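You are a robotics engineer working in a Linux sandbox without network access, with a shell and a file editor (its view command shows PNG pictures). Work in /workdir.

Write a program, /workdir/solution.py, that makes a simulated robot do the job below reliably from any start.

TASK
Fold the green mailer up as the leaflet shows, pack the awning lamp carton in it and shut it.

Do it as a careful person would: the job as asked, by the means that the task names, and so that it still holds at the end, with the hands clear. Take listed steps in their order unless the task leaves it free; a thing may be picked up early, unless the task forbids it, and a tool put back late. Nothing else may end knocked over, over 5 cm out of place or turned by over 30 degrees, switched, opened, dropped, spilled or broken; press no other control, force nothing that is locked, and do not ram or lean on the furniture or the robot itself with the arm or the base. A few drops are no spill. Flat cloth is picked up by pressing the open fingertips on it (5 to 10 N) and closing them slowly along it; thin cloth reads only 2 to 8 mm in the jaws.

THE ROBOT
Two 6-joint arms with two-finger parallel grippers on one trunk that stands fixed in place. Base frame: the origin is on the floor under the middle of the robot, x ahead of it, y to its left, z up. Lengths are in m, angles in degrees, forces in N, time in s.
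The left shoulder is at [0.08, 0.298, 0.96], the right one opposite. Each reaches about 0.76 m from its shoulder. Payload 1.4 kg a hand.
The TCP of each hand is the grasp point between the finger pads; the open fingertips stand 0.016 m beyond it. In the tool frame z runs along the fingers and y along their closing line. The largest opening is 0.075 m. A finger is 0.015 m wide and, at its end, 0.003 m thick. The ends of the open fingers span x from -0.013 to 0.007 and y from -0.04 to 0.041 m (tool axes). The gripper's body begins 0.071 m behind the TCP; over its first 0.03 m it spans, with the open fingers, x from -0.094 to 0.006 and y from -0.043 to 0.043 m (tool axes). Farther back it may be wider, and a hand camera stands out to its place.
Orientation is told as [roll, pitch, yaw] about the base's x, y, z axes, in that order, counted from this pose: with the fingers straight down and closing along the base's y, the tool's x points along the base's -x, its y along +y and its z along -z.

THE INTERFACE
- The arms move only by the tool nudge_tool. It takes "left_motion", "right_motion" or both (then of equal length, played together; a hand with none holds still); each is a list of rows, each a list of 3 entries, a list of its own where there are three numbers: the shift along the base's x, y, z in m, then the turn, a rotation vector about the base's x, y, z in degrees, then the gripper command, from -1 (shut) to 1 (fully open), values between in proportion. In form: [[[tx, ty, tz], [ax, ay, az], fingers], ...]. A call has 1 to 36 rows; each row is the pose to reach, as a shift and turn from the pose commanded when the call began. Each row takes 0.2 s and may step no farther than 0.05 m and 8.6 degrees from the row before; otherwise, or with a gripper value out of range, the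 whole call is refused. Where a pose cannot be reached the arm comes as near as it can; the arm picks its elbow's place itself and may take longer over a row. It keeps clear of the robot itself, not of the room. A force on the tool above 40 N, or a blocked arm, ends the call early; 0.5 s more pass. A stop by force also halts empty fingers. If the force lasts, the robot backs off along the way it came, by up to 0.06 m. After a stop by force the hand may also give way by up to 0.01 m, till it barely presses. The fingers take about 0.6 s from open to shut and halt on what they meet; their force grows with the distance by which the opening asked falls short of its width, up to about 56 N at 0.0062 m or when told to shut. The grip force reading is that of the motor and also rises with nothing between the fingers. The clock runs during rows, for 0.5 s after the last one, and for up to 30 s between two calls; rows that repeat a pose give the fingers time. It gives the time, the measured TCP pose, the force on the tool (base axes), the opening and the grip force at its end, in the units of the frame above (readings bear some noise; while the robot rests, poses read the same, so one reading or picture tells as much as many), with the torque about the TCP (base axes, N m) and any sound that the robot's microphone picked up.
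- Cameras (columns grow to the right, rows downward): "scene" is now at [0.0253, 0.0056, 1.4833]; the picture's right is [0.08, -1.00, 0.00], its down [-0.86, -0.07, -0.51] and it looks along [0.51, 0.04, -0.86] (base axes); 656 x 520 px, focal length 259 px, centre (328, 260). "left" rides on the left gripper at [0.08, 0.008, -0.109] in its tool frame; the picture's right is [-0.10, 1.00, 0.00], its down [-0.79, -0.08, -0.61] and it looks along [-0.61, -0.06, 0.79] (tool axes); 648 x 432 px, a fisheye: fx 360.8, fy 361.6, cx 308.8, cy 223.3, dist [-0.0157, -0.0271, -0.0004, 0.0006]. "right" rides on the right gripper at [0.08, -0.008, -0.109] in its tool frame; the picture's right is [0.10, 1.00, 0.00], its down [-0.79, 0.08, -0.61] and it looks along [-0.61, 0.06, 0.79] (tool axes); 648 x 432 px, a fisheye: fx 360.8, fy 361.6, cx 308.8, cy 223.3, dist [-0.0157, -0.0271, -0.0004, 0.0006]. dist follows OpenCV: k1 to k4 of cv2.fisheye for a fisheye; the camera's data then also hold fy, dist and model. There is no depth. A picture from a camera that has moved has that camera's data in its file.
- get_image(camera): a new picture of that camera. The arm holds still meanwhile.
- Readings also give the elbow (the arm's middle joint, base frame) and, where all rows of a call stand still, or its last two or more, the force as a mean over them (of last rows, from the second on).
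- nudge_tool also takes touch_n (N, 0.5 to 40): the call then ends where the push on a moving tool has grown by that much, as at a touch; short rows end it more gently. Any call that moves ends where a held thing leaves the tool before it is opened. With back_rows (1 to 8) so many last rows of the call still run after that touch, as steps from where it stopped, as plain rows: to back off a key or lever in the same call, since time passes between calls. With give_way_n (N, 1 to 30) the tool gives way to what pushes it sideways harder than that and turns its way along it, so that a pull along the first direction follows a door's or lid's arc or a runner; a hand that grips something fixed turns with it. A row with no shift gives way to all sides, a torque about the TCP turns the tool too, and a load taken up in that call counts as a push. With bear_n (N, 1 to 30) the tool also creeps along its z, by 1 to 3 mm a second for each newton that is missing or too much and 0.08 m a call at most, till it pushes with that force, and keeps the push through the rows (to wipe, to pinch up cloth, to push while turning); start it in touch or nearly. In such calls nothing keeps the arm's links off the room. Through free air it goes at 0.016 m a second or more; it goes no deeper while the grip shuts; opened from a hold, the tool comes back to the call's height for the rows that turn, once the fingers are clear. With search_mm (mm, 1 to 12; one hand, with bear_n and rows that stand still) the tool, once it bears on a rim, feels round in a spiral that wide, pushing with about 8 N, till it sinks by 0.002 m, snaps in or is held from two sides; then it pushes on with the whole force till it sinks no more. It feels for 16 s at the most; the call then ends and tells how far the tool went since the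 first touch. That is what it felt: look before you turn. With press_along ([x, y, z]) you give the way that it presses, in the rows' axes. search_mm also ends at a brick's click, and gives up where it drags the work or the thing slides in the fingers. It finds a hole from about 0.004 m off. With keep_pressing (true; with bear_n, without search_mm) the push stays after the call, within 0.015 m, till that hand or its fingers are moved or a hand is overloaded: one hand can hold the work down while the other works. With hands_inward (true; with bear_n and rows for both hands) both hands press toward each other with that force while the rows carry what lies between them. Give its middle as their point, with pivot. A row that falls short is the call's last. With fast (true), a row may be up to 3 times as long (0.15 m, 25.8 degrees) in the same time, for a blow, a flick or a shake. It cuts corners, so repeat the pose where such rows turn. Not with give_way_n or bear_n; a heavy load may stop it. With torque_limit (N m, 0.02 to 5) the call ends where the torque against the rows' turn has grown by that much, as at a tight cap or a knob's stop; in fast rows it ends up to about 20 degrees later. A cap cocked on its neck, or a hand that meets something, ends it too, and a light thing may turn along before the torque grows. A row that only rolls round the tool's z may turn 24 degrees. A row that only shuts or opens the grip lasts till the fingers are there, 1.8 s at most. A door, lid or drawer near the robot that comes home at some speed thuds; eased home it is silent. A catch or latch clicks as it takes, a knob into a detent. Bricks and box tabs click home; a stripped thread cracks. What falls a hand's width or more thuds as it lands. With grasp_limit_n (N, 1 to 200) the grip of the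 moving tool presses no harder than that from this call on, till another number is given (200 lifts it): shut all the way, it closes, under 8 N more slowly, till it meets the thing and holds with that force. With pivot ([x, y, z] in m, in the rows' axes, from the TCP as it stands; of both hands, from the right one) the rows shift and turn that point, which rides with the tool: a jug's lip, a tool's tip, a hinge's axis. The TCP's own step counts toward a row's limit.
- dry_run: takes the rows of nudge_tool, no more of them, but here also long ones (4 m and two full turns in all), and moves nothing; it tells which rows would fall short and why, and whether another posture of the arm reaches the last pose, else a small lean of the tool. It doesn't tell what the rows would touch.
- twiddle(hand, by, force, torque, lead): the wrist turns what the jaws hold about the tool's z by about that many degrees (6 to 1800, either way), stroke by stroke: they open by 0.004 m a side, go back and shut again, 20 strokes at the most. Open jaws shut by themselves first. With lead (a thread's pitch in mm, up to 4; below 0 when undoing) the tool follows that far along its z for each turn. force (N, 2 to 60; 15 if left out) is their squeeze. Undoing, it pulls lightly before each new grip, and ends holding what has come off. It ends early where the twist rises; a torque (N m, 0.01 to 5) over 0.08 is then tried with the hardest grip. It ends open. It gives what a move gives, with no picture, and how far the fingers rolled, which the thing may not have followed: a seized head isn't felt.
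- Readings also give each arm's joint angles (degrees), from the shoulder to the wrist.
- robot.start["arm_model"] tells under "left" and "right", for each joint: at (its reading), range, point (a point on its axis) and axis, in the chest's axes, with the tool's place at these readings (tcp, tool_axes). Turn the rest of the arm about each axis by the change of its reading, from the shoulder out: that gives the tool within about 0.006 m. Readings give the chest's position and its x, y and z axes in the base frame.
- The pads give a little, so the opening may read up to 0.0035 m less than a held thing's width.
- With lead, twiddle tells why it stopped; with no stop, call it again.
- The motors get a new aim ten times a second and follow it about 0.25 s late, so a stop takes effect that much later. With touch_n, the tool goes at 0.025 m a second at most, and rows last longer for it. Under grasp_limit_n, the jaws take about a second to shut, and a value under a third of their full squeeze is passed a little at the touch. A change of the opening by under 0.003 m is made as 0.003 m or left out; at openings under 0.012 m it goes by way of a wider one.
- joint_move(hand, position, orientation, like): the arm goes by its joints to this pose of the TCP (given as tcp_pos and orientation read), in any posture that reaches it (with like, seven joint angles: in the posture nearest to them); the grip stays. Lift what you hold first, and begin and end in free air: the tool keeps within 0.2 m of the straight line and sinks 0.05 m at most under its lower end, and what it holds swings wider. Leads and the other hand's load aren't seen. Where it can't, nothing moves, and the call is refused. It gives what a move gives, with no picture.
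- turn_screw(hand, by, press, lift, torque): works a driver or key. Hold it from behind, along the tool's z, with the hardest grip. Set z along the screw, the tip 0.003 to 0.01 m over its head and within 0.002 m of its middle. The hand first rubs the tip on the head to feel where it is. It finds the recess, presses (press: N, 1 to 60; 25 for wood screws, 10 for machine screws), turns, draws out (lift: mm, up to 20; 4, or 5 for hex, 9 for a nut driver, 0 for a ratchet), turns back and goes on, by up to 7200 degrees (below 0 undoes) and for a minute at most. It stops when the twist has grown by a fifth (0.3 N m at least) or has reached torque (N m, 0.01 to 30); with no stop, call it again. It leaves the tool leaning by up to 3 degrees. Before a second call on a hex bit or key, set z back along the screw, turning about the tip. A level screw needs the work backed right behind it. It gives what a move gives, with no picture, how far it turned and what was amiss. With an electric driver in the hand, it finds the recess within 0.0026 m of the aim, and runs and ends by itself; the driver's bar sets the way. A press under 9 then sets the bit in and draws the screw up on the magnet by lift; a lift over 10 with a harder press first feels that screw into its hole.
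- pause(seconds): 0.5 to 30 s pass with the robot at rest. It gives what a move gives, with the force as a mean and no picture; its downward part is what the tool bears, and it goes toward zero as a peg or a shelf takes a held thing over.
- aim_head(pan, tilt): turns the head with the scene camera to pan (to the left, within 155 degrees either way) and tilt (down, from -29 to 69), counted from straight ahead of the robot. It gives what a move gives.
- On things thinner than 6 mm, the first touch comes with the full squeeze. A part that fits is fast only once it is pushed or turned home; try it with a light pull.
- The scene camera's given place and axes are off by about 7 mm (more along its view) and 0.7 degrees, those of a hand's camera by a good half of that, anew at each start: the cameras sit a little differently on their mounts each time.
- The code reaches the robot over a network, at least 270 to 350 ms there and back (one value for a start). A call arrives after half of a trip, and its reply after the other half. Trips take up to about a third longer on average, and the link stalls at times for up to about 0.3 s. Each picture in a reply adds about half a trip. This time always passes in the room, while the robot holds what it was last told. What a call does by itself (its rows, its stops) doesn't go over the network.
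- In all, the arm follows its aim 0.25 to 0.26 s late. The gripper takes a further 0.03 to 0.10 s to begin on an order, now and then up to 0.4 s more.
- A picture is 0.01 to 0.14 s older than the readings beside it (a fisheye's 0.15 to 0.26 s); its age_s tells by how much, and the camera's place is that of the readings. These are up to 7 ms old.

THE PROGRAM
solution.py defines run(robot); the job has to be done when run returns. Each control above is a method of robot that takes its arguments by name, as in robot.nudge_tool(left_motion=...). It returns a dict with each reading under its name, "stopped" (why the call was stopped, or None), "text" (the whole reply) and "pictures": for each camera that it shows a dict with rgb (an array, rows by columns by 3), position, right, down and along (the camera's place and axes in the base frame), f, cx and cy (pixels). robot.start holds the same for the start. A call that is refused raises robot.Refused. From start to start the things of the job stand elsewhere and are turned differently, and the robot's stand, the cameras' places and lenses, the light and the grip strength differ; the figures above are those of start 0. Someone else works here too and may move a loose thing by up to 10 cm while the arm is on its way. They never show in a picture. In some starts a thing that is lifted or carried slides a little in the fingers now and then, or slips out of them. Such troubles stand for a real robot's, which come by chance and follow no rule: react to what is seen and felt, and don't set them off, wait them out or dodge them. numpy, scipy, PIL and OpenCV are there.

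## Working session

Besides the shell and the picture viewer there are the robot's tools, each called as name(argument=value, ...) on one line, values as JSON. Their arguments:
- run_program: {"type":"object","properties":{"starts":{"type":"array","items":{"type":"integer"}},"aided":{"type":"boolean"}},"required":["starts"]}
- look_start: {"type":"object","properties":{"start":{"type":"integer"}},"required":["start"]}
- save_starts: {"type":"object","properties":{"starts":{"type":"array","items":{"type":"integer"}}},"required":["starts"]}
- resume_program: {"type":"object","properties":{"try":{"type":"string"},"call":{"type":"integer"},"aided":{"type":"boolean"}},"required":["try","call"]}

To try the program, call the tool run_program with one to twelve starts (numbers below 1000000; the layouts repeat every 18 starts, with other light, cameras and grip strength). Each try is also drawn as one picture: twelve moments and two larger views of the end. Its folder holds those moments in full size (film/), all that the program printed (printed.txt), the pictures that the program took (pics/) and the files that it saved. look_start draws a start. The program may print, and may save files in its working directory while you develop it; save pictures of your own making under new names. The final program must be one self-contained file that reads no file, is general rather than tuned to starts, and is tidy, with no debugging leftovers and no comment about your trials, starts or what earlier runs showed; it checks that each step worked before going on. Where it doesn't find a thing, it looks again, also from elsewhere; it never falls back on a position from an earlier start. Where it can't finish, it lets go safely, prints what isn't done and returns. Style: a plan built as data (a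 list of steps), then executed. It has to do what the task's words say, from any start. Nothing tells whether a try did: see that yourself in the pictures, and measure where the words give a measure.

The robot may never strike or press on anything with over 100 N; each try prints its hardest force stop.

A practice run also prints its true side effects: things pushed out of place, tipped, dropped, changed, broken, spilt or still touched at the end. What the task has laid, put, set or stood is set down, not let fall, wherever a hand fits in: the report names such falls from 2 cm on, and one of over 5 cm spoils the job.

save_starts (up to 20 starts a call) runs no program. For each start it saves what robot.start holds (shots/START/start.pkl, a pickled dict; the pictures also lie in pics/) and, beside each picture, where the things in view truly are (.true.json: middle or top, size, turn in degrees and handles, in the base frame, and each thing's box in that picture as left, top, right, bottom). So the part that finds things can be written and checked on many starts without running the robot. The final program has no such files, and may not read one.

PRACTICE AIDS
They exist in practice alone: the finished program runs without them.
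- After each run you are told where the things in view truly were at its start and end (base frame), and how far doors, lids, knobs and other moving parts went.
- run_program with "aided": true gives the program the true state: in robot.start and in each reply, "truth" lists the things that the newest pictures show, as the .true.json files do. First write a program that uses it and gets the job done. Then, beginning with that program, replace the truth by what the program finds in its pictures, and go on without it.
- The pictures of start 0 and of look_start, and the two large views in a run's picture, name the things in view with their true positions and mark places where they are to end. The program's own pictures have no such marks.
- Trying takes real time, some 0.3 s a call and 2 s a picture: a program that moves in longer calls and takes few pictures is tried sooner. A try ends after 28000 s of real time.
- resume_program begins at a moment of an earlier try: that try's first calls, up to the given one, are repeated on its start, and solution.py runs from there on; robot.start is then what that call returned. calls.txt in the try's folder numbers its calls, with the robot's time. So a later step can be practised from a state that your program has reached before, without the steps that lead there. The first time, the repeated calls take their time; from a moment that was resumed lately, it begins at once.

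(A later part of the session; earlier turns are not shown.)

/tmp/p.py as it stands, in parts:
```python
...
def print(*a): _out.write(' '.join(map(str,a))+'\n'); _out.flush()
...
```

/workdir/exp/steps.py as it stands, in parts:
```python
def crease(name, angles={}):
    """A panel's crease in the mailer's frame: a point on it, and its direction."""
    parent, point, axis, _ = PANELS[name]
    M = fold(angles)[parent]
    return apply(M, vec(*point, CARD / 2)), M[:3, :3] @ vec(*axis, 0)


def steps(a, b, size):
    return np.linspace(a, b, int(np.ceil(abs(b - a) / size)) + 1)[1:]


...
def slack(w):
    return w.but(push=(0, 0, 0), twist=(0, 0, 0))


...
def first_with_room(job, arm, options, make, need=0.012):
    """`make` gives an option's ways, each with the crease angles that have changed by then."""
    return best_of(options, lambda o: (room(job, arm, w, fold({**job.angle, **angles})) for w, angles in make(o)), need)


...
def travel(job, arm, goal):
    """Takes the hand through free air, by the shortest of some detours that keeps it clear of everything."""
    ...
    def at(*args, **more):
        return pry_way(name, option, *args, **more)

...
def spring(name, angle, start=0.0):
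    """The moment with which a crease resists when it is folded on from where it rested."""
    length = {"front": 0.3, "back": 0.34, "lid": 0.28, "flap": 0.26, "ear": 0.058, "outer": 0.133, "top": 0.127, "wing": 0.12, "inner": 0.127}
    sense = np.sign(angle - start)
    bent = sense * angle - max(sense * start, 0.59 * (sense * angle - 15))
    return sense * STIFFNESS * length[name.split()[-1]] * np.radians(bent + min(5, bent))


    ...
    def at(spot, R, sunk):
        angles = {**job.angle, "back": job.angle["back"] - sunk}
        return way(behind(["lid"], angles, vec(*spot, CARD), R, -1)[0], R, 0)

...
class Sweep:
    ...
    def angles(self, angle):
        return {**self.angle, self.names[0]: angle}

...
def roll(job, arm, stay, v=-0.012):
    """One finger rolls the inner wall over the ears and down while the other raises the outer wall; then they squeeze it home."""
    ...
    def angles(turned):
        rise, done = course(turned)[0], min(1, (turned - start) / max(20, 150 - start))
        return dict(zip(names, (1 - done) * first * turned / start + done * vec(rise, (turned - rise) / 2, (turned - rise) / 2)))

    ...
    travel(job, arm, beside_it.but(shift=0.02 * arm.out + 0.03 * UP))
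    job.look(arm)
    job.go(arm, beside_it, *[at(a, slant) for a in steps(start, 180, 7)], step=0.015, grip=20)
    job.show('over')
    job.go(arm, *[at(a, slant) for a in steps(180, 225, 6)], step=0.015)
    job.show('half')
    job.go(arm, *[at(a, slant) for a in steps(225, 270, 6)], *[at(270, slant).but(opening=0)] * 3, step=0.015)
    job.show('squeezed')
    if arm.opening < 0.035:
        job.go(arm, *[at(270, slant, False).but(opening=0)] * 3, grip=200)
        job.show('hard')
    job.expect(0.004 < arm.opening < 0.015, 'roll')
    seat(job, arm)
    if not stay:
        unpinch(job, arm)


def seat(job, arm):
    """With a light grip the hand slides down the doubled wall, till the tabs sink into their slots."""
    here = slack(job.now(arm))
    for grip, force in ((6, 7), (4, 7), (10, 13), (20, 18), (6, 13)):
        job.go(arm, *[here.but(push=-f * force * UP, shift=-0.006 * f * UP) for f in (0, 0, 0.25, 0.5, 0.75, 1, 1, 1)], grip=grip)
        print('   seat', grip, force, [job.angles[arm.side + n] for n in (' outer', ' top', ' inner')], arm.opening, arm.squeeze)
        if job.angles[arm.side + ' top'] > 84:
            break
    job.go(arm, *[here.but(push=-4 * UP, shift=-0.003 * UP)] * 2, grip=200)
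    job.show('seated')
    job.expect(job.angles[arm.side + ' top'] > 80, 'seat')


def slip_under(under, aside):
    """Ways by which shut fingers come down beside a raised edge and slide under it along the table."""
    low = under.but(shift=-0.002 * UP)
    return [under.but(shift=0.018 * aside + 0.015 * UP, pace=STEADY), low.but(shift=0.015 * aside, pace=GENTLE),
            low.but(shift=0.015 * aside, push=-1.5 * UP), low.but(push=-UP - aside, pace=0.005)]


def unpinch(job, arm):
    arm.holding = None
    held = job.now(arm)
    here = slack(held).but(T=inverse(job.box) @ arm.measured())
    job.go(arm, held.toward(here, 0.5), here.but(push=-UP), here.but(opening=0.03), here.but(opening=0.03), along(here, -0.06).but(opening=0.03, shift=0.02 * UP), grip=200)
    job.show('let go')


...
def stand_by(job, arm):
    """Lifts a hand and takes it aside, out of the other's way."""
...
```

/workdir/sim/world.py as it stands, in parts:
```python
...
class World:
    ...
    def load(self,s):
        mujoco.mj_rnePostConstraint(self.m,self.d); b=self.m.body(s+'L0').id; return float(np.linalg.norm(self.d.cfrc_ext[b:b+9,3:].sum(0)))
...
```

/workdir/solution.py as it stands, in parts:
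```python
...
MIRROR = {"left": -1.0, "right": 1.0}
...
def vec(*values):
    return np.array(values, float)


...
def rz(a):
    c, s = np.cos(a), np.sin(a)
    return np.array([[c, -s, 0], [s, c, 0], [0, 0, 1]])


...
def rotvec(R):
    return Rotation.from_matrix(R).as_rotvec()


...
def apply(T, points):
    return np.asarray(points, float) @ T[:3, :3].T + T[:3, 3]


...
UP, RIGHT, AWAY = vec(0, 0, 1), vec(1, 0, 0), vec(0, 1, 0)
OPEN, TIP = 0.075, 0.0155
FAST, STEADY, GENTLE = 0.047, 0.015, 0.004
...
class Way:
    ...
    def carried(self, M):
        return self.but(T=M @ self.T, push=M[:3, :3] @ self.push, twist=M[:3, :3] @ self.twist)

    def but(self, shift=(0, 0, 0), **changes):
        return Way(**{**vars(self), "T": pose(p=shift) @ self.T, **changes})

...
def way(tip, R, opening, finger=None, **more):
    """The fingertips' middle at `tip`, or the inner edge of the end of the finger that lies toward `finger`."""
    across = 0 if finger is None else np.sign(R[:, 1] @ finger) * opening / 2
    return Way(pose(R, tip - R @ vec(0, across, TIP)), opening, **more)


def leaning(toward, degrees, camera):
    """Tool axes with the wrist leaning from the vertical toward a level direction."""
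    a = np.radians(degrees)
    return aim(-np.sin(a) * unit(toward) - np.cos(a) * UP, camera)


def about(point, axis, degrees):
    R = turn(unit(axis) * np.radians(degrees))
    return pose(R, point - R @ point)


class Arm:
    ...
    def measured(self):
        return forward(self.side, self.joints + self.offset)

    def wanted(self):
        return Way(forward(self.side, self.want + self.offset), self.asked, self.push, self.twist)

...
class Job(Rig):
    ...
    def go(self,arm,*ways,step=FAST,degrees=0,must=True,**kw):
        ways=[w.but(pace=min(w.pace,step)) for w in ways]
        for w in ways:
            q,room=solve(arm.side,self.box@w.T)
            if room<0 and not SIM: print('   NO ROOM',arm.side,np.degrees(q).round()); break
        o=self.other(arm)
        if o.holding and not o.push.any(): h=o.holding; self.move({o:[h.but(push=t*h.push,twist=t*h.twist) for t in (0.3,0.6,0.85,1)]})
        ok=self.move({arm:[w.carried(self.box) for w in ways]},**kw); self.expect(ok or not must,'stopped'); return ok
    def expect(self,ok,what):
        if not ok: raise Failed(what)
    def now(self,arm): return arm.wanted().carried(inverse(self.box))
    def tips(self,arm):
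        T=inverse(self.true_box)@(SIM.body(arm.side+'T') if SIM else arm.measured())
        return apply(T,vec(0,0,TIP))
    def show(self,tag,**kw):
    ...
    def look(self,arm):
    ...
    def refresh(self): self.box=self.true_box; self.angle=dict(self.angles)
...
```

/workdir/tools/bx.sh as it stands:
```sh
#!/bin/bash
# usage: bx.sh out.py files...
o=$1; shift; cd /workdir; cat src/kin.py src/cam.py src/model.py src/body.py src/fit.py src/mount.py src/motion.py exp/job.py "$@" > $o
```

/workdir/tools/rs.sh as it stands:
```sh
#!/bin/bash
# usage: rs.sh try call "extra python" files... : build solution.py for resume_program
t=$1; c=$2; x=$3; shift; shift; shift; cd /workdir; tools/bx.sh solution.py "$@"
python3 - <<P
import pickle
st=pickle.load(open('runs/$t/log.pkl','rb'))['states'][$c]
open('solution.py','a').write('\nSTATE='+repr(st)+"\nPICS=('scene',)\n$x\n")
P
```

resume_program(try="035_start25", call=237, aided=true)

```text
start 25: the program ran to its end; ended at 533 s after 21 calls; force stops 0; side effects: spare mailer is still touched; spare mailer left back ear is still touched; spare mailer right side is still touched; spare mailer right inner is still touched; picture: runs/038_start25/film.png
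truly, at the start (base frame, m): green mailer middle [0.347, 0.2, 0.741], turned -88.0 degrees; awning lamp carton middle [0.774, -0.127, 0.756], turned -43.0 degrees; green mailer inside top [0.351, 0.2, 0.743], turned -88.0 degrees; green mailer front wall middle [0.249, 0.196, 0.741], turned to 0.0 degrees (shut 90.0, open 0.0); green mailer left outer wall middle [0.341, 0.34, 0.741], turned to 0.0 degrees (shut 90.0, open 0.0); green mailer left front ear middle [0.245, 0.33, 0.741], turned to -0.0 degrees (shut 90.0, open 0.0); green mailer back wall middle [0.445, 0.204, 0.741], turned to -0.0 degrees (shut 90.0, open 0.0); green mailer left wall top middle [0.34, 0.375, 0.741], turned to 0.0 degrees (shut 90.0, open 0.0); green mailer left back ear middle [0.438, 0.339, 0.741], turned to 0.0 degrees (shut 90.0, open 0.0); green mailer left inner wall middle [0.338, 0.409, 0.741], turned to 0.0 degrees (shut 90.0, open 0.0); green mailer right outer wall middle [0.353, 0.06, 0.741], turned to 0.0 degrees (shut 90.0, open 0.0); green mailer right front ear middle [0.256, 0.061, 0.741], turned to -0.0 degrees (shut 90.0, open 0.0); green mailer right back ear middle [0.449, 0.069, 0.741], turned to 0.0 degrees (shut 90.0, open 0.0); green mailer right wall top middle [0.355, 0.025, 0.741], turned to 0.0 degrees (shut 90.0, open 0.0); green mailer lid middle [0.541, 0.208, 0.741], turned to -0.0 degrees (shut 90.0, open 0.0); green mailer left lid wing middle [0.538, 0.329, 0.741], turned to 0.0 degrees (shut 90.0, open 0.0)
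truly, at the end (base frame, m): green mailer middle [0.437, 0.174, 0.742], turned -85.0 degrees; awning lamp carton middle [0.774, -0.127, 0.756], turned -43.0 degrees; green mailer inside top [0.441, 0.175, 0.743], turned -85.0 degrees; green mailer left back ear middle [0.463, 0.282, 0.771], turned to 90.7 degrees (shut 90.0, open 0.0); green mailer right outer wall middle [0.446, 0.067, 0.773], turned to 90.4 degrees (shut 90.0, open 0.0); green mailer right inner wall middle [0.446, 0.073, 0.777], turned to 119.4 degrees (shut 90.0, open 0.0); green mailer right front ear middle [0.409, 0.067, 0.772], turned to 89.9 degrees (shut 90.0, open 0.0); green mailer left outer wall middle [0.425, 0.304, 0.765], turned to 47.3 degrees (shut 90.0, open 0.0); green mailer right wall top middle [0.446, 0.07, 0.806], turned to 60.2 degrees (shut 90.0, open 0.0); green mailer left wall top middle [0.423, 0.327, 0.79], turned to 1.4 degrees (shut 90.0, open 0.0); green mailer left front ear middle [0.391, 0.275, 0.772], turned to 91.7 degrees (shut 90.0, open 0.0); green mailer left inner wall middle [0.422, 0.343, 0.821], turned to 15.8 degrees (shut 90.0, open 0.0); green mailer left lid wing middle [0.491, 0.3, 0.871], turned to 0.1 degrees (shut 90.0, open 0.0); green mailer back wall middle [0.502, 0.18, 0.773], turned to 91.4 degrees (shut 90.0, open 0.0); green mailer front wall middle [0.37, 0.168, 0.773], turned to 89.3 degrees (shut 90.0, open 0.0); green mailer right lid wing middle [0.513, 0.06, 0.871], turned to -1.9 degrees (shut 90.0, open 0.0)
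truly, parts that move: green mailer front wall turns from 90 (shut) to 0 (open) degrees: 0 at the start, 0 to 148.2 on the way, 89.3 at the end; green mailer left outer wall turns from 90 (shut) to 0 (open) degrees: 0 at the start, 0 to 97.2 on the way, 47.3 at the end; green mailer left front ear turns from 90 (shut) to 0 (open) degrees: -0 at the start, -33.4 to 172 on the way, 91.7 at the end; green mailer back wall turns from 90 (shut) to 0 (open) degrees: -0 at the start, -0 to 92 on the way, 91.4 at the end; green mailer left wall top turns from 90 (shut) to 0 (open) degrees: 0 at the start, 0 to 10.6 on the way, 1.4 at the end; green mailer left back ear turns from 90 (shut) to 0 (open) degrees: 0 at the start, 0 to 100.9 on the way, 90.7 at the end; green mailer left inner wall turns from 90 (shut) to 0 (open) degrees: 0 at the start, 0 to 29.4 on the way, 15.8 at the end; green mailer right outer wall turns from 90 (shut) to 0 (open) degrees: 0 at the start, 0 to 94.7 on the way, 90.4 at the end
```

```bash
cd /workdir; grep -v "look\|option" runs/038_start25/log.txt | cut -c1-260; ls runs/038_start25 runs/038_start25/pics
```

```text
== 32 roll right 
[244] over 507s @437,174,-84 l[-108,33,30]w2 r[78,-4,78]w59 front=89 back=92 LFE=92 LBE=90 LO=47 LI=16 RFE=93 RBE=93 RO=90 RT=27 RI=48 RW=-4
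[246] half 510s @437,174,-84 l[-108,33,31]w2 r[81,-3,51]w44 RI=97
[248] squeezed 514s @438,174,-84 l[-108,33,31]w2 r[95,-5,31]w19 RFE=90 RT=34 RI=132
[250] hard 516s @438,174,-84 l[-108,33,31]w2 r[98,-5,29]w9 RT=54 RI=125
   seat 6 7 [90.4, 58.6, 120.8] 0.0096 6.7
   seat 4 7 [90.4, 59.9, 119.7] 0.0093 6.1
   seat 10 13 [90.4, 60.3, 119.3] 0.0093 10.9
   seat 20 18 [90.4, 60.4, 119.2] 0.009 20.0
   seat 6 13 [90.4, 60.5, 119.1] 0.0093 7.8
[257] seated 532s @437,174,-85 l[-108,32,31]w2 r[100,-5,10]w8 RT=60 RI=119
[258] FAILED seat 532s @437,174,-85 l[-108,32,31]w2 r[100,-5,10]w8 
real 272
runs/038_start25:
calls.txt
film
film.png
log.pkl
log.txt
pics
printed.txt
solution.py

runs/038_start25/pics:
279_scene.json
279_scene.png
282_scene.json
282_scene.png
283_left.json
283_left.png
284_right.json
284_right.png
286_scene.json
286_scene.png
288_scene.json
288_scene.png
290_scene.json
290_scene.png
292_scene.json
292_scene.png
299_scene.json
299_scene.png
300_scene.json
300_scene.png
```

```bash
cd /workdir; cat src/model.py; python3 - <<'E'
import pickle
for run,a,b in (('038_start25',238,260),('035_start25',238,275)):
    L=pickle.load(open(f'runs/{run}/log.pkl','rb'))['log']
    last=None
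    for e in L:
        if a<=e['call']<=b:
            A=e['angles']; row=[A[k] for k in ('front','back','right outer','right top','right inner','right front ear','right back ear','left outer','left top','left inner')]
            if row!=last: print(run[:3],e['call'],row)
            last=row
L=pickle.load(open('runs/038_start25/log.pkl','rb'))['log']
for t in L[-1]['r']['truth']: print({k:v for k,v in t.items() if k in('name','size','centre','now')})
E
```

```text
# The mailer's frame: origin on the table under the middle of its floor, u to the right, v toward the lid, z up.
CARD = 0.003
HALF_U, HALF_V, WALL = 0.1083, 0.0665, 0.063
EAR_U, WING_U, TOP_U, INNER_U, END_U = 0.105, 0.0965, 0.1713, 0.1782, 0.2392
LID_V, FLAP_V, END_V = 0.1294, 0.2591, 0.3153


def both_halves(points):
    return points + [(-u, v) for u, v in points[::-1]]


def make_panels():
    """name: (parent, point on the crease, direction of the crease, outline in the flat blank)"""
    panels = {
        "floor": (None, (0, 0), (1, 0), both_halves([(HALF_U, -HALF_V), (HALF_U, HALF_V)])),
        "front": ("floor", (0, -HALF_V), (-1, 0), both_halves(
            [(0.003, -0.119), (0.008, -0.1225), (0.0108, -LID_V), (EAR_U, -LID_V), (EAR_U, -HALF_V)])),
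        "back": ("floor", (0, HALF_V), (1, 0), both_halves([(EAR_U, HALF_V), (EAR_U, LID_V)])),
        "lid": ("back", (0, LID_V), (1, 0), both_halves([(WING_U, LID_V), (WING_U, FLAP_V)])),
        "flap": ("lid", (0, FLAP_V), (1, 0), both_halves(
            [(0.0925, FLAP_V), (0.0918, 0.299), (0.0888, 0.3065), (0.083, 0.3122), (0.075, END_V)])),
    }
    ear = [(EAR_U, 0.0695), (0.162, 0.0695), (0.1674, 0.0745), (0.1674, 0.1118), (0.145, 0.1243), (EAR_U, 0.1272)]
    wing = [(WING_U, 0.133), (0.106, 0.1343), (0.1175, 0.1408), (0.131, 0.155), (0.141, 0.170), (0.1507, 0.188),
            (0.1507, 0.233), (WING_U, 0.2527)]
    for side, s in MIRROR.items():
        def add(name, parent, crease, outline):
            panels[f"{side} {name}"] = (parent, (s * crease, 0), (0, -s), [(s * u, v) for u, v in outline])
        add("front ear", "front", EAR_U, [(u, -v) for u, v in ear])
        add("back ear", "back", EAR_U, ear)
        add("outer", "floor", HALF_U, [(HALF_U, -HALF_V), (TOP_U, -HALF_V), (TOP_U, HALF_V), (HALF_U, HALF_V)])
        add("top", f"{side} outer", TOP_U, [(TOP_U, -0.0635), (INNER_U, -0.0635), (INNER_U, 0.0635), (TOP_U, 0.0635)])
        add("inner", f"{side} top", INNER_U, [(INNER_U, -0.0632), (END_U, -0.0602), (END_U, 0.0602), (INNER_U, 0.0632)])
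        add("wing", "lid", WING_U, wing)
    return panels


PANELS = make_panels()


def fold(angles):
    """Where each panel of the flat blank gets to, for crease angles in degrees."""
    placed = {"floor": np.eye(4)}
    for name, (parent, point, axis, _) in PANELS.items():
        if parent:
            R, pivot = turn(vec(*axis, 0) * np.radians(angles.get(name, 0.0))), vec(*point, CARD / 2)
            placed[name] = placed[parent] @ pose(R, pivot - R @ pivot)
    return placed


def trace_outline(outline, step=0.005):
    """Points along an outline with the outward direction at each, and the closed outline in short pieces."""
    corners = np.array(outline, float)
    following = np.roll(corners, -1, 0)
    sense = np.sign(np.sum(corners[:, 0] * following[:, 1] - corners[:, 1] * following[:, 0]))
    points, outward, ring = [], [], []
    for a, b in zip(corners, following):
        n, d = max(1, round(np.linalg.norm(b - a) / step)), unit(b - a)
        points += [a + (b - a) * (i + 0.5) / n for i in range(n)]
        outward += [sense * vec(d[1], -d[0])] * n
        ring += [a + (b - a) * i / n for i in range(0, n, 3)]
    return [np.column_stack([x, np.full(len(x), z)]) for x, z in ((points, CARD / 2), (outward, 0), (ring, CARD / 2))]


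OUTLINES = {name: trace_outline(panel[3]) for name, panel in PANELS.items()}
038 238 [89.1, 92.0, 46.3, 1.3, 13.9, 93.1, 92.6, 47.5, 1.4, 15.8]
038 243 [89.1, 91.9, 90.5, 27.3, 46.9, 93.1, 92.7, 47.3, 1.4, 15.8]
038 244 [89.1, 91.9, 90.5, 27.3, 47.9, 93.1, 92.7, 47.3, 1.4, 15.8]
038 245 [89.1, 91.6, 90.5, 26.8, 96.6, 93.1, 92.7, 47.3, 1.4, 15.8]
038 246 [89.1, 91.6, 90.5, 26.8, 97.2, 93.1, 92.7, 47.3, 1.4, 15.8]
038 247 [89.1, 91.5, 90.5, 32.1, 132.4, 90.2, 92.7, 47.3, 1.4, 15.8]
038 248 [89.1, 91.5, 90.5, 33.8, 131.7, 90.2, 92.7, 47.3, 1.4, 15.8]
038 249 [89.2, 91.5, 90.6, 52.1, 126.2, 90.0, 92.7, 47.3, 1.4, 15.8]
038 250 [89.3, 91.5, 90.5, 54.5, 124.6, 90.0, 92.7, 47.3, 1.4, 15.8]
038 251 [89.3, 91.4, 90.4, 58.6, 120.8, 90.0, 92.7, 47.3, 1.4, 15.8]
038 252 [89.3, 91.4, 90.4, 59.9, 119.7, 90.0, 92.7, 47.3, 1.4, 15.8]
038 253 [89.3, 91.4, 90.4, 60.3, 119.3, 90.0, 92.7, 47.3, 1.4, 15.8]
038 254 [89.3, 91.4, 90.4, 60.4, 119.2, 90.0, 92.7, 47.3, 1.4, 15.8]
038 255 [89.3, 91.4, 90.4, 60.5, 119.1, 90.0, 92.7, 47.3, 1.4, 15.8]
038 256 [89.3, 91.4, 90.4, 60.3, 119.3, 89.9, 92.7, 47.3, 1.4, 15.8]
038 257 [89.3, 91.4, 90.4, 60.3, 119.4, 89.9, 92.7, 47.3, 1.4, 15.8]
038 258 [89.3, 91.4, 90.4, 60.2, 119.4, 89.9, 92.7, 47.3, 1.4, 15.8]
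035 238 [89.1, 92.0, 46.3, 1.3, 13.9, 93.1, 92.6, 47.5, 1.4, 15.8]
035 242 [89.1, 91.9, 90.5, 27.5, 46.7, 93.1, 92.8, 47.3, 1.4, 15.8]
035 243 [89.1, 91.9, 90.5, 27.5, 47.5, 93.1, 92.8, 47.3, 1.4, 15.8]
035 244 [89.1, 91.6, 90.5, 26.9, 96.3, 93.1, 92.8, 47.3, 1.4, 15.8]
035 245 [89.1, 91.6, 90.5, 26.9, 97.1, 93.1, 92.8, 47.3, 1.4, 15.8]
035 246 [89.1, 91.5, 90.5, 32.7, 132.2, 90.2, 92.8, 47.3, 1.4, 15.8]
035 247 [89.1, 91.5, 90.5, 34.5, 131.5, 90.2, 92.8, 47.3, 1.4, 15.8]
035 248 [89.3, 91.5, 90.5, 55.5, 123.8, 90.0, 92.8, 47.3, 1.4, 15.8]
035 249 [89.3, 91.5, 90.5, 56.2, 123.2, 90.0, 92.8, 47.3, 1.4, 15.8]
035 250 [89.3, 91.4, 90.5, 57.4, 122.0, 90.0, 92.8, 40.2, 1.2, 15.7]
035 251 [89.3, 91.4, 90.5, 57.5, 121.9, 90.0, 92.8, 40.2, 1.2, 15.7]
035 252 [89.3, 91.3, 90.5, 58.0, 121.5, 90.0, 92.8, 40.2, 1.2, 15.7]
035 255 [89.3, 91.3, 90.5, 58.0, 121.4, 90.0, 92.8, 40.2, 1.2, 15.7]
035 256 [89.3, 91.2, 90.4, 58.7, 120.8, 90.0, 92.8, 90.4, 53.2, 35.7]
035 258 [89.3, 91.2, 90.4, 58.8, 120.7, 90.0, 92.8, 90.4, 98.4, 34.6]
035 259 [89.3, 91.2, 90.4, 58.8, 120.7, 90.0, 92.8, 90.4, 98.4, 34.5]
035 260 [89.3, 91.1, 90.4, 58.8, 120.7, 90.0, 92.8, 89.6, 97.6, 62.9]
035 261 [89.3, 91.1, 90.4, 58.8, 120.7, 90.0, 92.8, 89.6, 97.4, 63.1]
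035 262 [89.3, 91.1, 90.4, 58.9, 120.6, 90.0, 92.8, 90.1, 69.3, 110.7]
035 263 [89.3, 91.1, 90.4, 58.9, 120.6, 90.0, 92.8, 90.1, 69.4, 110.7]
035 264 [89.3, 91.0, 90.4, 58.9, 120.6, 89.9, 92.8, 89.9, 69.4, 109.2]
035 265 [89.3, 91.0, 90.4, 58.9, 120.6, 90.0, 92.8, 89.9, 69.4, 109.2]
035 266 [89.3, 91.0, 90.4, 58.9, 120.6, 89.9, 92.8, 89.9, 69.4, 109.0]
035 267 [89.3, 91.0, 90.4, 58.9, 120.6, 90.0, 92.8, 89.9, 69.4, 109.0]
035 268 [89.3, 90.9, 90.4, 58.9, 120.6, 89.9, 92.8, 89.9, 69.5, 108.9]
035 269 [89.3, 90.9, 90.4, 58.9, 120.7, 89.9, 92.8, 89.9, 69.5, 108.9]
035 270 [89.3, 83.6, 88.3, 44.1, 107.0, 89.6, 92.8, 89.8, 69.5, 108.7]
035 271 [89.3, 83.6, 89.6, 46.3, 116.8, 89.6, 92.8, 89.8, 69.5, 108.7]
035 272 [89.3, 83.6, 90.5, 56.5, 122.9, 89.9, 92.8, 89.8, 69.5, 108.6]
035 273 [89.3, 83.6, 90.5, 57.0, 122.4, 89.9, 92.8, 89.8, 69.5, 108.5]
035 275 [89.3, 83.6, 90.5, 57.0, 122.4, 89.9, 90.0, 89.8, 69.5, 108.5]
{'name': 'green mailer', 'centre': [0.437, 0.174, 0.742], 'size': [0.216, 0.133, 0.003]}
{'name': 'awning lamp carton', 'centre': [0.774, -0.127, 0.756], 'size': [0.13, 0.052, 0.032]}
{'name': 'green mailer inside', 'size': [0.172, 0.106]}
{'name': 'green mailer left back ear', 'centre': [0.463, 0.282, 0.771], 'now': 90.7}
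{'name': 'green mailer right outer wall', 'centre': [0.446, 0.067, 0.773], 'now': 90.4}
{'name': 'green mailer right inner wall', 'centre': [0.446, 0.073, 0.777], 'now': 119.4}
{'name': 'green mailer right front ear', 'centre': [0.409, 0.067, 0.772], 'now': 89.9}
{'name': 'green mailer left outer wall', 'centre': [0.425, 0.304, 0.765], 'now': 47.3}
{'name': 'green mailer right wall top', 'centre': [0.446, 0.07, 0.806], 'now': 60.2}
{'name': 'green mailer left wall top', 'centre': [0.423, 0.327, 0.79], 'now': 1.4}
{'name': 'green mailer left front ear', 'centre': [0.391, 0.275, 0.772], 'now': 91.7}
{'name': 'green mailer left inner wall', 'centre': [0.422, 0.343, 0.821], 'now': 15.8}
{'name': 'green mailer left lid wing', 'centre': [0.491, 0.3, 0.871], 'now': 0.1}
{'name': 'green mailer back wall', 'centre': [0.502, 0.18, 0.773], 'now': 91.4}
{'name': 'green mailer front wall', 'centre': [0.37, 0.168, 0.773], 'now': 89.3}
{'name': 'green mailer right lid wing', 'centre': [0.513, 0.06, 0.871], 'now': -1.9}
```

View /workdir/runs/038_start25/film.png

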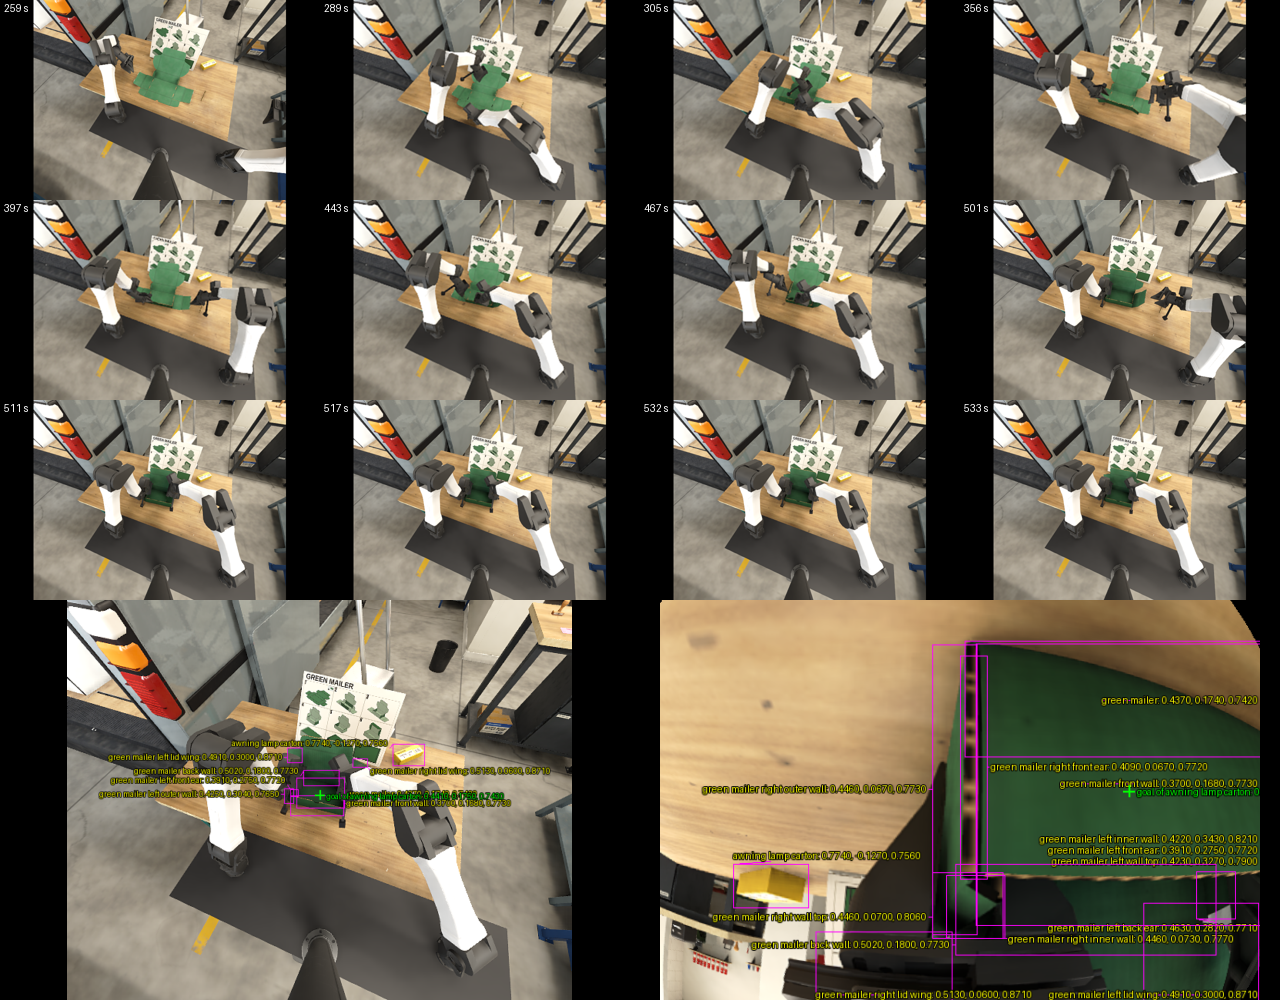

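```bash
cd /workdir; cat /tmp/batch.txt | cut -c1-200; grep -il "click" runs/03[4-8]*/log.txt
python3 - <<'E'
s=open('exp/steps.py').read()
old=s[s.index("def seat(job, arm):"):s.index("def slip_under(")]
new='''def ease_back(job, arm, degrees=3.5):
    """Turns the held back wall a little off its stop, where its edges would be in the way of the side walls' tops."""
    point, axis = crease("back")
    on_stop, held, turned = arm.measured(), job.now(arm), 0.0
    pressed = np.cross(apply(held.T, TIP * UP) - point, held.push) @ axis
    held = held.but(twist=held.twist + (spring("back", 88, 40) - pressed - held.twist @ axis) * axis)
    for _ in range(3):
        held = held.carried(about(point, axis, turned - degrees))
        job.go(arm, held, held)
        turned = np.degrees(rotvec(on_stop[:3, :3] @ arm.measured()[:3, :3].T)) @ job.box[:3, :3] @ axis
        print('   eased', round(turned, 1), job.angles['back'])
        if turned > degrees - 1:
            break
    arm.holding = arm.wanted()


def seat(job, arm):
    """With a light grip the hand slides down the doubled wall, till the tabs sink into their slots."""
    here = slack(job.now(arm))
    def tell(tag): print('   seat', tag, [job.angles[arm.side + n] for n in (' outer', ' top', ' inner')], job.angles['back'], arm.opening, arm.squeeze); return job.angles[arm.side + ' top'] > 82
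    tip = apply(here.T, TIP * UP)
    done = tell('start')
    for grip, force, leans in ((4, 1, (0, 0, 0, 0)), (4, 2, (2, 4, 2, 0, -2, -4, -2, 0)), (8, 2, (2, 4, 2, 0, -2, -4, -2, 0)), (30, 2, (0, 0, 0)), (3, 2, (0, 0, 0, 0))):
        if done: break
        job.go(arm, *[here.carried(about(tip, AWAY, a)).but(push=-force * UP) for a in leans], grip=grip)
        done = tell((grip, force))
    job.show('seated')


def press_top(job, arm, side):
    """Shut fingers press a doubled wall's top down."""
    job.refresh()
    spot = vec(MIRROR[side] * 0.1035, -0.01, 0.068)
    w = first_with_room(job, arm, [way(spot, leaning(-AWAY, a, -AWAY + k * arm.out) @ rz(np.radians(r)), 0) for a in (10, 20, 30) for k in (0,) for r in (0,)], lambda w: [(w.but(shift=0.02 * UP), {})])
    travel(job, arm, w.but(shift=0.04 * UP))
    job.look(arm)
    job.go(arm, w.but(shift=0.012 * UP), w.but(pace=GENTLE))
    for force in (5, 10, 15, 20):
        job.go(arm, *[w.but(push=-f * UP) for f in (force - 3, force, force)], must=False)
        print('   press', force, [job.angles[side + n] for n in (' outer', ' top', ' inner')], (job.tips(arm) * 1e3).round())
        if job.angles[side + ' top'] > 85: break
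    job.go(arm, w, w.but(shift=0.04 * UP))
    job.show('pressed')


'''
s=s.replace(old,new)
s=s.replace("""    if arm.opening < 0.035:
        job.go(arm, *[at(270, slant, False).but(opening=0)] * 3, grip=200)
        job.show('hard')
    job.expect(0.004 < arm.opening < 0.015, 'roll')""","""    if 0.011 < arm.opening < 0.035:
        job.go(arm, *[at(270, slant, False).but(opening=0)] * 3, grip=200)
        job.show('hard')
    job.expect(0.004 < arm.opening < 0.015, 'roll')""")
open('exp/steps.py','w').write(s)
E
cat > exp/x7.py <<'E'
def main(job):
    L,R=job.arms['left'],job.arms['right']
    ease_back(job,L); roll(job,R,True); unpinch(job,L); roll(job,L,False); stand_by(job,L)
    if job.angles['right top']<82: unpinch(job,R); press_top(job,R,'right'); stand_by(job,R)
    if job.angles['left top']<82: press_top(job,L,'left')
E
tools/rs.sh 035_start25 237 "" exp/steps.py exp/end.py exp/m6.py exp/x7.py; python3 -c "import ast;ast.parse(open('solution.py').read())"; python3 -c "
import json;print({k:v for k,v in json.load(open('sim/states.json')).items()}.keys())"
```

```text
0 ok clicks=0 END {'front': 86, 'back': 37, 'lid': -4, 'flap': 1, 'LW': 0, 'RW': -1} sim 326 r
2 ok clicks=0 END {'front': 86, 'back': 42, 'lid': -4, 'flap': 0, 'LW': 0, 'RW': 0} sim 339 r
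3 ok clicks=0 END {'front': 90, 'back': 38, 'lid': -2, 'flap': 1, 'LW': -1, 'RW': 1} sim 344 r
4 FAIL == 2 drag left left back ear | left hand out of reach, approached as far as the arm can: rows 6 (left: the arm would mee | [18] FAILED stopped 34s @409,113,-116 l[-209,-210,18]w0 
5 FAIL == 5 pry left right inner | left hand out of reach, approached as far as the arm can: rows 1 (left: the arm would mee | [47] FAILED stopped 83s @291,181,-92 l[238,0,10]w75 RI=2
6 ok clicks=0 END {'front': 89, 'back': 37, 'lid': 0, 'flap': 4, 'LW': 0, 'RW': -1} sim 332 r
7 ok clicks=0 END {'front': 88, 'back': 42, 'lid': -2, 'flap': 1, 'LW': 0, 'RW': 0} sim 333 r
8 FAIL == 15 raise_back left  | left hand out of reach, approached as far as the arm can: rows 20 (left: the arm would me | [96] FAILED stopped 199s @303,170,-93 tilt(1, 1) l[-121,38,31]w2 r[49,-30,7]
9 ok clicks=0 END {'front': 88, 'back': 44, 'lid': 0, 'flap': 0, 'LW': 1, 'RW': 0} sim 328 r
10 ok clicks=0 END {'front': 87, 'back': 47, 'lid': -2, 'flap': 1, 'LW': 0, 'RW': 0} sim 331 r
11 ok clicks=0 END {'front': 87, 'back': 29, 'lid': 2, 'flap': 2, 'LW': 0, 'RW': -8} sim 328 r
12 FAIL == 18 raise_front right  |  right hand out of reach, approached as far as the arm can: rows 3 (the arm would meet th | [131] FAILED stopped 328s @419,172,-92 l[-10,18,6]w0 r[-1,-41,40]w0 front
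13 ok clicks=0 END {'front': 88, 'back': 45, 'lid': 0, 'flap': 1, 'LW': 0, 'RW': 0} sim 341 r
14 ok clicks=0 END {'front': 88, 'back': 48, 'lid': -2, 'flap': 0, 'LW': 1, 'RW': 0} sim 340 r
15 ok clicks=0 END {'front': 87, 'back': 39, 'lid': -3, 'flap': 1, 'LW': 0, 'RW': 0} sim 339 r
16 ok clicks=0 END {'front': 87, 'back': 44, 'lid': -2, 'flap': 0, 'LW': 2, 'RW': 1} sim 326 r
17 ok clicks=0 END {'front': 87, 'back': 38, 'lid': -4, 'flap': 0, 'LW': 1, 'RW': 2} sim 347 r
dict_keys(['1', '2', '64', '74', '84', 'r', 's', 'w', 'z', 'f', 'p', 'q', 'b', 'c', 'bf'])
```

```bash
cd /workdir; cat > /tmp/x7s.py <<'E'
main0=main
E
cat > /tmp/x7t.py <<'E'
main1=main
def main(job): main0(job); main1(job); stand_by(job,job.arms['right']) if job.arms['right'].opening>0.02 else unpinch(job,job.arms['right']); press_top(job,job.arms['right'],'right')
E
tools/bx.sh /tmp/q.py exp/steps.py exp/end.py exp/m6.py /tmp/x7s.py exp/x7.py /tmp/x7t.py; time tools/sum.sh /tmp/q.py "film=0 err=0.001 st=f place=[.41,.17,-90] range=[18,32]" 7; sed -n '/== 31/,$p' /tmp/o7.txt | cut -c1-200
```

```text
7 ok clicks=2 END {'front': 88, 'back': 91, 'lid': -4, 'flap': 1, 'LW': -1, 'RW': -1} sim 258 r
== 31 set_front right 
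[79] upright 205s @402,186,-89 l[-107,33,25]w2 r[56,-65,41]w2 front=92 RFE=84 RO=5
[80] let go 207s @402,186,-88 l[-108,33,25]w2 r[72,-65,117]w30 front=88 LO=11 RO=18
END {'front': 88, 'back': 91, 'lid': -4, 'flap': 1, 'LW': -1, 'RW': -1}
   eased 4.3 88.2
[84] over 220s @404,185,-83 l[-111,32,24]w2 r[85,-12,67]w58 front=85 lid=0 LFE=87 LBE=81 LT=30 LI=21 RFE=90 RO=90 RT=45 RI=34
[85] half 222s @405,185,-83 l[-111,33,24]w2 r[92,-14,43]w43 LO=14 LW=-3 RO=86 RT=71 RI=58
   TEXT 86 click
[86] squeezed 226s @405,184,-83 l[-111,32,24]w2 r[105,-14,28]w9 RO=90 RT=90 RI=90
   seat start [np.float64(90.3), np.float64(90.4), np.float64(90.3)] 90.0 0.0091 20.0
[86] seated 226s @405,184,-83 l[-111,32,24]w2 r[105,-14,28]w9 
[87] let go 228s @405,185,-83 l[-116,-2,93]w30 r[105,-14,28]w9 back=84 lid=-4 LBE=85 LO=18
   travel spare -0.001 [np.float64(0.028), np.float64(0.028)]
[90] over 237s @407,185,-82 l[-85,-13,59]w58 r[105,-13,28]w9 lid=1 LFE=90 LBE=90 LO=90 LT=49 LI=39 RBE=90
[91] half 240s @406,185,-82 l[-90,-15,33]w43 r[105,-13,28]w9 lid=5 LO=87 LT=74 LI=62
   TEXT 92 click
[92] squeezed 243s @406,185,-82 l[-106,-18,15]w9 r[105,-13,28]w9 LO=90 LT=90 LI=91
   seat start [np.float64(90.3), np.float64(90.3), np.float64(90.6)] 83.6 0.0089 20.0
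[92] seated 243s @406,185,-82 l[-106,-18,15]w9 r[105,-13,28]w9 
[93] let go 245s @406,186,-83 l[-103,-37,91]w30 r[105,-13,28]w9 
[95] let go 250s @407,186,-83 l[-239,-42,149]w75 r[105,-34,103]w30 lid=1
   press 5 [np.float64(90.0), np.float64(89.9), np.float64(90.0)] [105.  -8.  68.]
[101] pressed 258s @407,186,-83 l[-239,-42,149]w75 r[105,-9,109]w0 lid=4

sim 258 real 54 {'k': 1.11, 'mu_f': 0.61, 'mu_c': 0.48, 'sett': 0.58}
real	0m55.307s
user	0m54.431s
sys	0m0.260s
```

resume_program(try="035_start25", call=237, aided=true)

```text
start 25: the program ran to its end; ended at 598 s after 66 calls; force stops 0; side effects: none; picture: runs/039_start25/film.png
truly, at the start (base frame, m): green mailer middle [0.347, 0.2, 0.741], turned -88.0 degrees; awning lamp carton middle [0.774, -0.127, 0.756], turned -43.0 degrees; green mailer inside top [0.351, 0.2, 0.743], turned -88.0 degrees; green mailer front wall middle [0.249, 0.196, 0.741], turned to 0.0 degrees (shut 90.0, open 0.0); green mailer left outer wall middle [0.341, 0.34, 0.741], turned to 0.0 degrees (shut 90.0, open 0.0); green mailer left front ear middle [0.245, 0.33, 0.741], turned to -0.0 degrees (shut 90.0, open 0.0); green mailer back wall middle [0.445, 0.204, 0.741], turned to -0.0 degrees (shut 90.0, open 0.0); green mailer left wall top middle [0.34, 0.375, 0.741], turned to 0.0 degrees (shut 90.0, open 0.0); green mailer left back ear middle [0.438, 0.339, 0.741], turned to 0.0 degrees (shut 90.0, open 0.0); green mailer left inner wall middle [0.338, 0.409, 0.741], turned to 0.0 degrees (shut 90.0, open 0.0); green mailer right outer wall middle [0.353, 0.06, 0.741], turned to 0.0 degrees (shut 90.0, open 0.0); green mailer right front ear middle [0.256, 0.061, 0.741], turned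 to -0.0 degrees (shut 90.0, open 0.0); green mailer right back ear middle [0.449, 0.069, 0.741], turned to 0.0 degrees (shut 90.0, open 0.0); green mailer right wall top middle [0.355, 0.025, 0.741], turned to 0.0 degrees (shut 90.0, open 0.0); green mailer lid middle [0.541, 0.208, 0.741], turned to -0.0 degrees (shut 90.0, open 0.0); green mailer left lid wing middle [0.538, 0.329, 0.741], turned to 0.0 degrees (shut 90.0, open 0.0)
truly, at the end (base frame, m): green mailer middle [0.439, 0.171, 0.741], turned -86.0 degrees; awning lamp carton middle [0.774, -0.127, 0.756], turned -43.0 degrees; green mailer inside top [0.443, 0.171, 0.743], turned -86.0 degrees; green mailer left wall top middle [0.431, 0.276, 0.805], turned to 86.1 degrees (shut 90.0, open 0.0); green mailer left lid wing middle [0.498, 0.296, 0.871], turned to 0.1 degrees (shut 90.0, open 0.0); green mailer left inner wall middle [0.431, 0.272, 0.774], turned to 93.2 degrees (shut 90.0, open 0.0); green mailer left outer wall middle [0.431, 0.279, 0.773], turned to 89.6 degrees (shut 90.0, open 0.0); green mailer left front ear middle [0.394, 0.273, 0.772], turned to 89.6 degrees (shut 90.0, open 0.0); green mailer lid middle [0.507, 0.176, 0.869], turned to -0.4 degrees (shut 90.0, open 0.0); green mailer front wall middle [0.372, 0.166, 0.773], turned to 89.4 degrees (shut 90.0, open 0.0); green mailer back wall middle [0.506, 0.175, 0.773], turned to 89.4 degrees (shut 90.0, open 0.0); green mailer tuck flap middle [0.509, 0.176, 0.962], turned to -1.1 degrees (shut 90.0, open 0.0); green mailer right lid wing middle [0.516, 0.055, 0.871], turned to 0.2 degrees (shut 90.0, open 0.0); green mailer right wall top middle [0.447, 0.066, 0.805], turned to 87.7 degrees (shut 90.0, open 0.0); drill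 bit middle [0.465, -0.16, 0.743], turned -7.0 degrees; green mailer right outer wall middle [0.447, 0.062, 0.773], turned to 89.6 degrees (shut 90.0, open 0.0)
truly, parts that move: green mailer front wall turns from 90 (shut) to 0 (open) degrees: 0 at the start, 0 to 89.4 on the way, 89.4 at the end; green mailer left outer wall turns from 90 (shut) to 0 (open) degrees: 0 at the start, 0 to 90.4 on the way, 89.6 at the end; green mailer left front ear turns from 90 (shut) to 0 (open) degrees: -0 at the start, -0 to 91.8 on the way, 89.6 at the end; green mailer back wall turns from 90 (shut) to 0 (open) degrees: -0 at the start, -0 to 92 on the way, 89.4 at the end; green mailer left wall top turns from 90 (shut) to 0 (open) degrees: 0 at the start, 0 to 95.6 on the way, 86.1 at the end; green mailer left back ear turns from 90 (shut) to 0 (open) degrees: 0 at the start, 0 to 91.9 on the way, 89.6 at the end; green mailer left inner wall turns from 90 (shut) to 0 (open) degrees: 0 at the start, 0 to 108.4 on the way, 93.2 at the end; green mailer right outer wall turns from 90 (shut) to 0 (open) degrees: 0 at the start, 0 to 90.5 on the way, 89.6 at the end
```

```bash
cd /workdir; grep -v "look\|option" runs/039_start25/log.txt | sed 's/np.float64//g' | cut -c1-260
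```

```text
   eased 3.5 88.7
[244] over 507s @439,177,-86 l[-107,35,33]w2 r[79,-7,76]w58 front=89 back=88 LFE=92 LBE=92 LO=47 LI=16 RFE=93 RBE=93 RO=90 RT=41 RI=34
[246] half 510s @439,177,-86 l[-107,35,33]w2 r[82,-7,46]w42 RT=95
[248] squeezed 514s @439,177,-86 l[-106,35,33]w2 r[93,-5,30]w22 RFE=90 RI=69
[250] hard 516s @439,178,-86 l[-106,34,33]w2 r[99,-5,31]w8 RT=70 RI=110
   seat start [90.1, 69.7, 110.4] 88.2 0.0083 55.4
   seat (4, 1) [89.9, 72.4, 107.7] 88.2 0.0093 6.2
   TEXT 252 heard: click, click
   seat (4, 2) [90.4, 79.6, 100.7] 88.2 0.0096 5.9
   seat (8, 2) [90.4, 79.7, 100.6] 88.2 0.0096 4.8
   seat (30, 2) [90.3, 79.7, 100.6] 88.2 0.009 26.8
   seat (3, 2) [90.3, 79.7, 100.6] 88.2 0.0093 6.0
[256] seated 527s @439,178,-86 l[-106,34,33]w2 r[99,-5,26]w9 RT=80 RI=101
[258] let go 530s @438,178,-86 l[-102,2,102]w30 r[99,-4,26]w9 
[264] over 542s @442,169,-86 l[-86,-13,66]w60 r[97,-7,25]w9 LO=90 LT=48 LI=36 RBE=90
[266] half 545s @441,169,-86 l[-90,-15,39]w42 r[97,-6,25]w9 LT=96
[268] squeezed 549s @441,170,-86 l[-99,-14,21]w24 r[97,-6,25]w9 LI=69
[270] hard 551s @441,169,-86 l[-104,-14,22]w9 r[97,-6,25]w9 LT=72 LI=108
   seat start [89.9, 71.8, 108.4] 87.8 0.0086 55.0
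   seat (4, 1) [89.9, 72.3, 107.8] 87.8 0.0093 6.2
   seat (4, 2) [89.7, 79.6, 100.7] 87.8 0.0093 4.8
   TEXT 273 heard: click, click
   seat (8, 2) [89.7, 79.7, 100.6] 88.9 0.0093 4.9
   seat (30, 2) [90.0, 79.7, 100.7] 89.0 0.009 26.6
   seat (3, 2) [90.0, 79.7, 100.6] 89.2 0.0093 6.5
[276] seated 561s @439,170,-86 l[-104,-15,21]w9 r[97,-5,25]w9 LT=80 LI=101
[278] let go 564s @439,170,-86 l[-103,-33,101]w29 r[97,-5,25]w9 
[281] let go 569s @439,170,-86 l[-241,-43,148]w75 r[90,-26,101]w29 
   press 5 [89.7, 79.5, 99.7] [104. -10.  68.]
   press 10 [89.7, 79.5, 99.7] [103. -10.  67.]
   press 15 [89.7, 87.3, 92.1] [103. -11.  65.]
[292] pressed 582s @439,171,-86 l[-241,-42,149]w75 r[100,-5,110]w0 RT=88 RI=92
   press 5 [89.7, 79.6, 99.6] [-103.  -11.   70.]
   press 10 [89.7, 86.1, 93.3] [-103.  -12.   68.]
[303] pressed 598s @439,171,-86 l[-100,-5,108]w0 r[243,-39,146]w75 LT=86 LI=93
real 559
```

```bash
cd /workdir; head -3 runs/039_start25/calls.txt | cut -c1-150; tail -3 runs/039_start25/calls.txt | cut -c1-150
python3 - <<'E'
import pickle
L=pickle.load(open('runs/039_start25/log.pkl','rb'))['log']
for e in L:
    if e['call']==252: print(e['r']['text'][-400:]); print([k for k in e['r']])
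E
```

```text
1 2.4 s nudge_tool
2 5.0 s nudge_tool
3 5.4 s get_image
301 596.1 s nudge_tool
302 597.6 s nudge_tool
303 597.9 s get_image
nt: [0.01, -0.05, -0.1]
right_opening: 0.0096
right_gripper_force: 5.9
right_joint angles: [45.9, 59.8, 0.0, 60.1, 43.4, 102.8, 42.2]
right_elbow: [0.2331, -0.122, 1.093]
right joints allow a turn about the tool's z of: [70.0, -160.0]
chest position: [-0.0001, 0.0, 0.9601]
chest axes: [[1.0, 0.0, 0.0002], [0.0, 1.0, 0.0001], [-0.0002, -0.0001, 1.0]]
head pan, tilt: [20.0, 60.0]
heard: click, click
['stopped', 'text', 'time_s', 'left_tcp_pos', 'left_orientation', 'left_wrist_force', 'left_moment', 'left_opening', 'left_gripper_force', 'left_joint angles', 'left_elbow', 'right_tcp_pos', 'right_orientation', 'right_wrist_force', 'right_moment', 'right_opening', 'right_gripper_force', 'right_joint angles', 'right_elbow', "right joints allow a turn about the tool's z of", 'chest position', 'chest axes', 'head pan, tilt', 'heard', 'truth', 'pictures']
```

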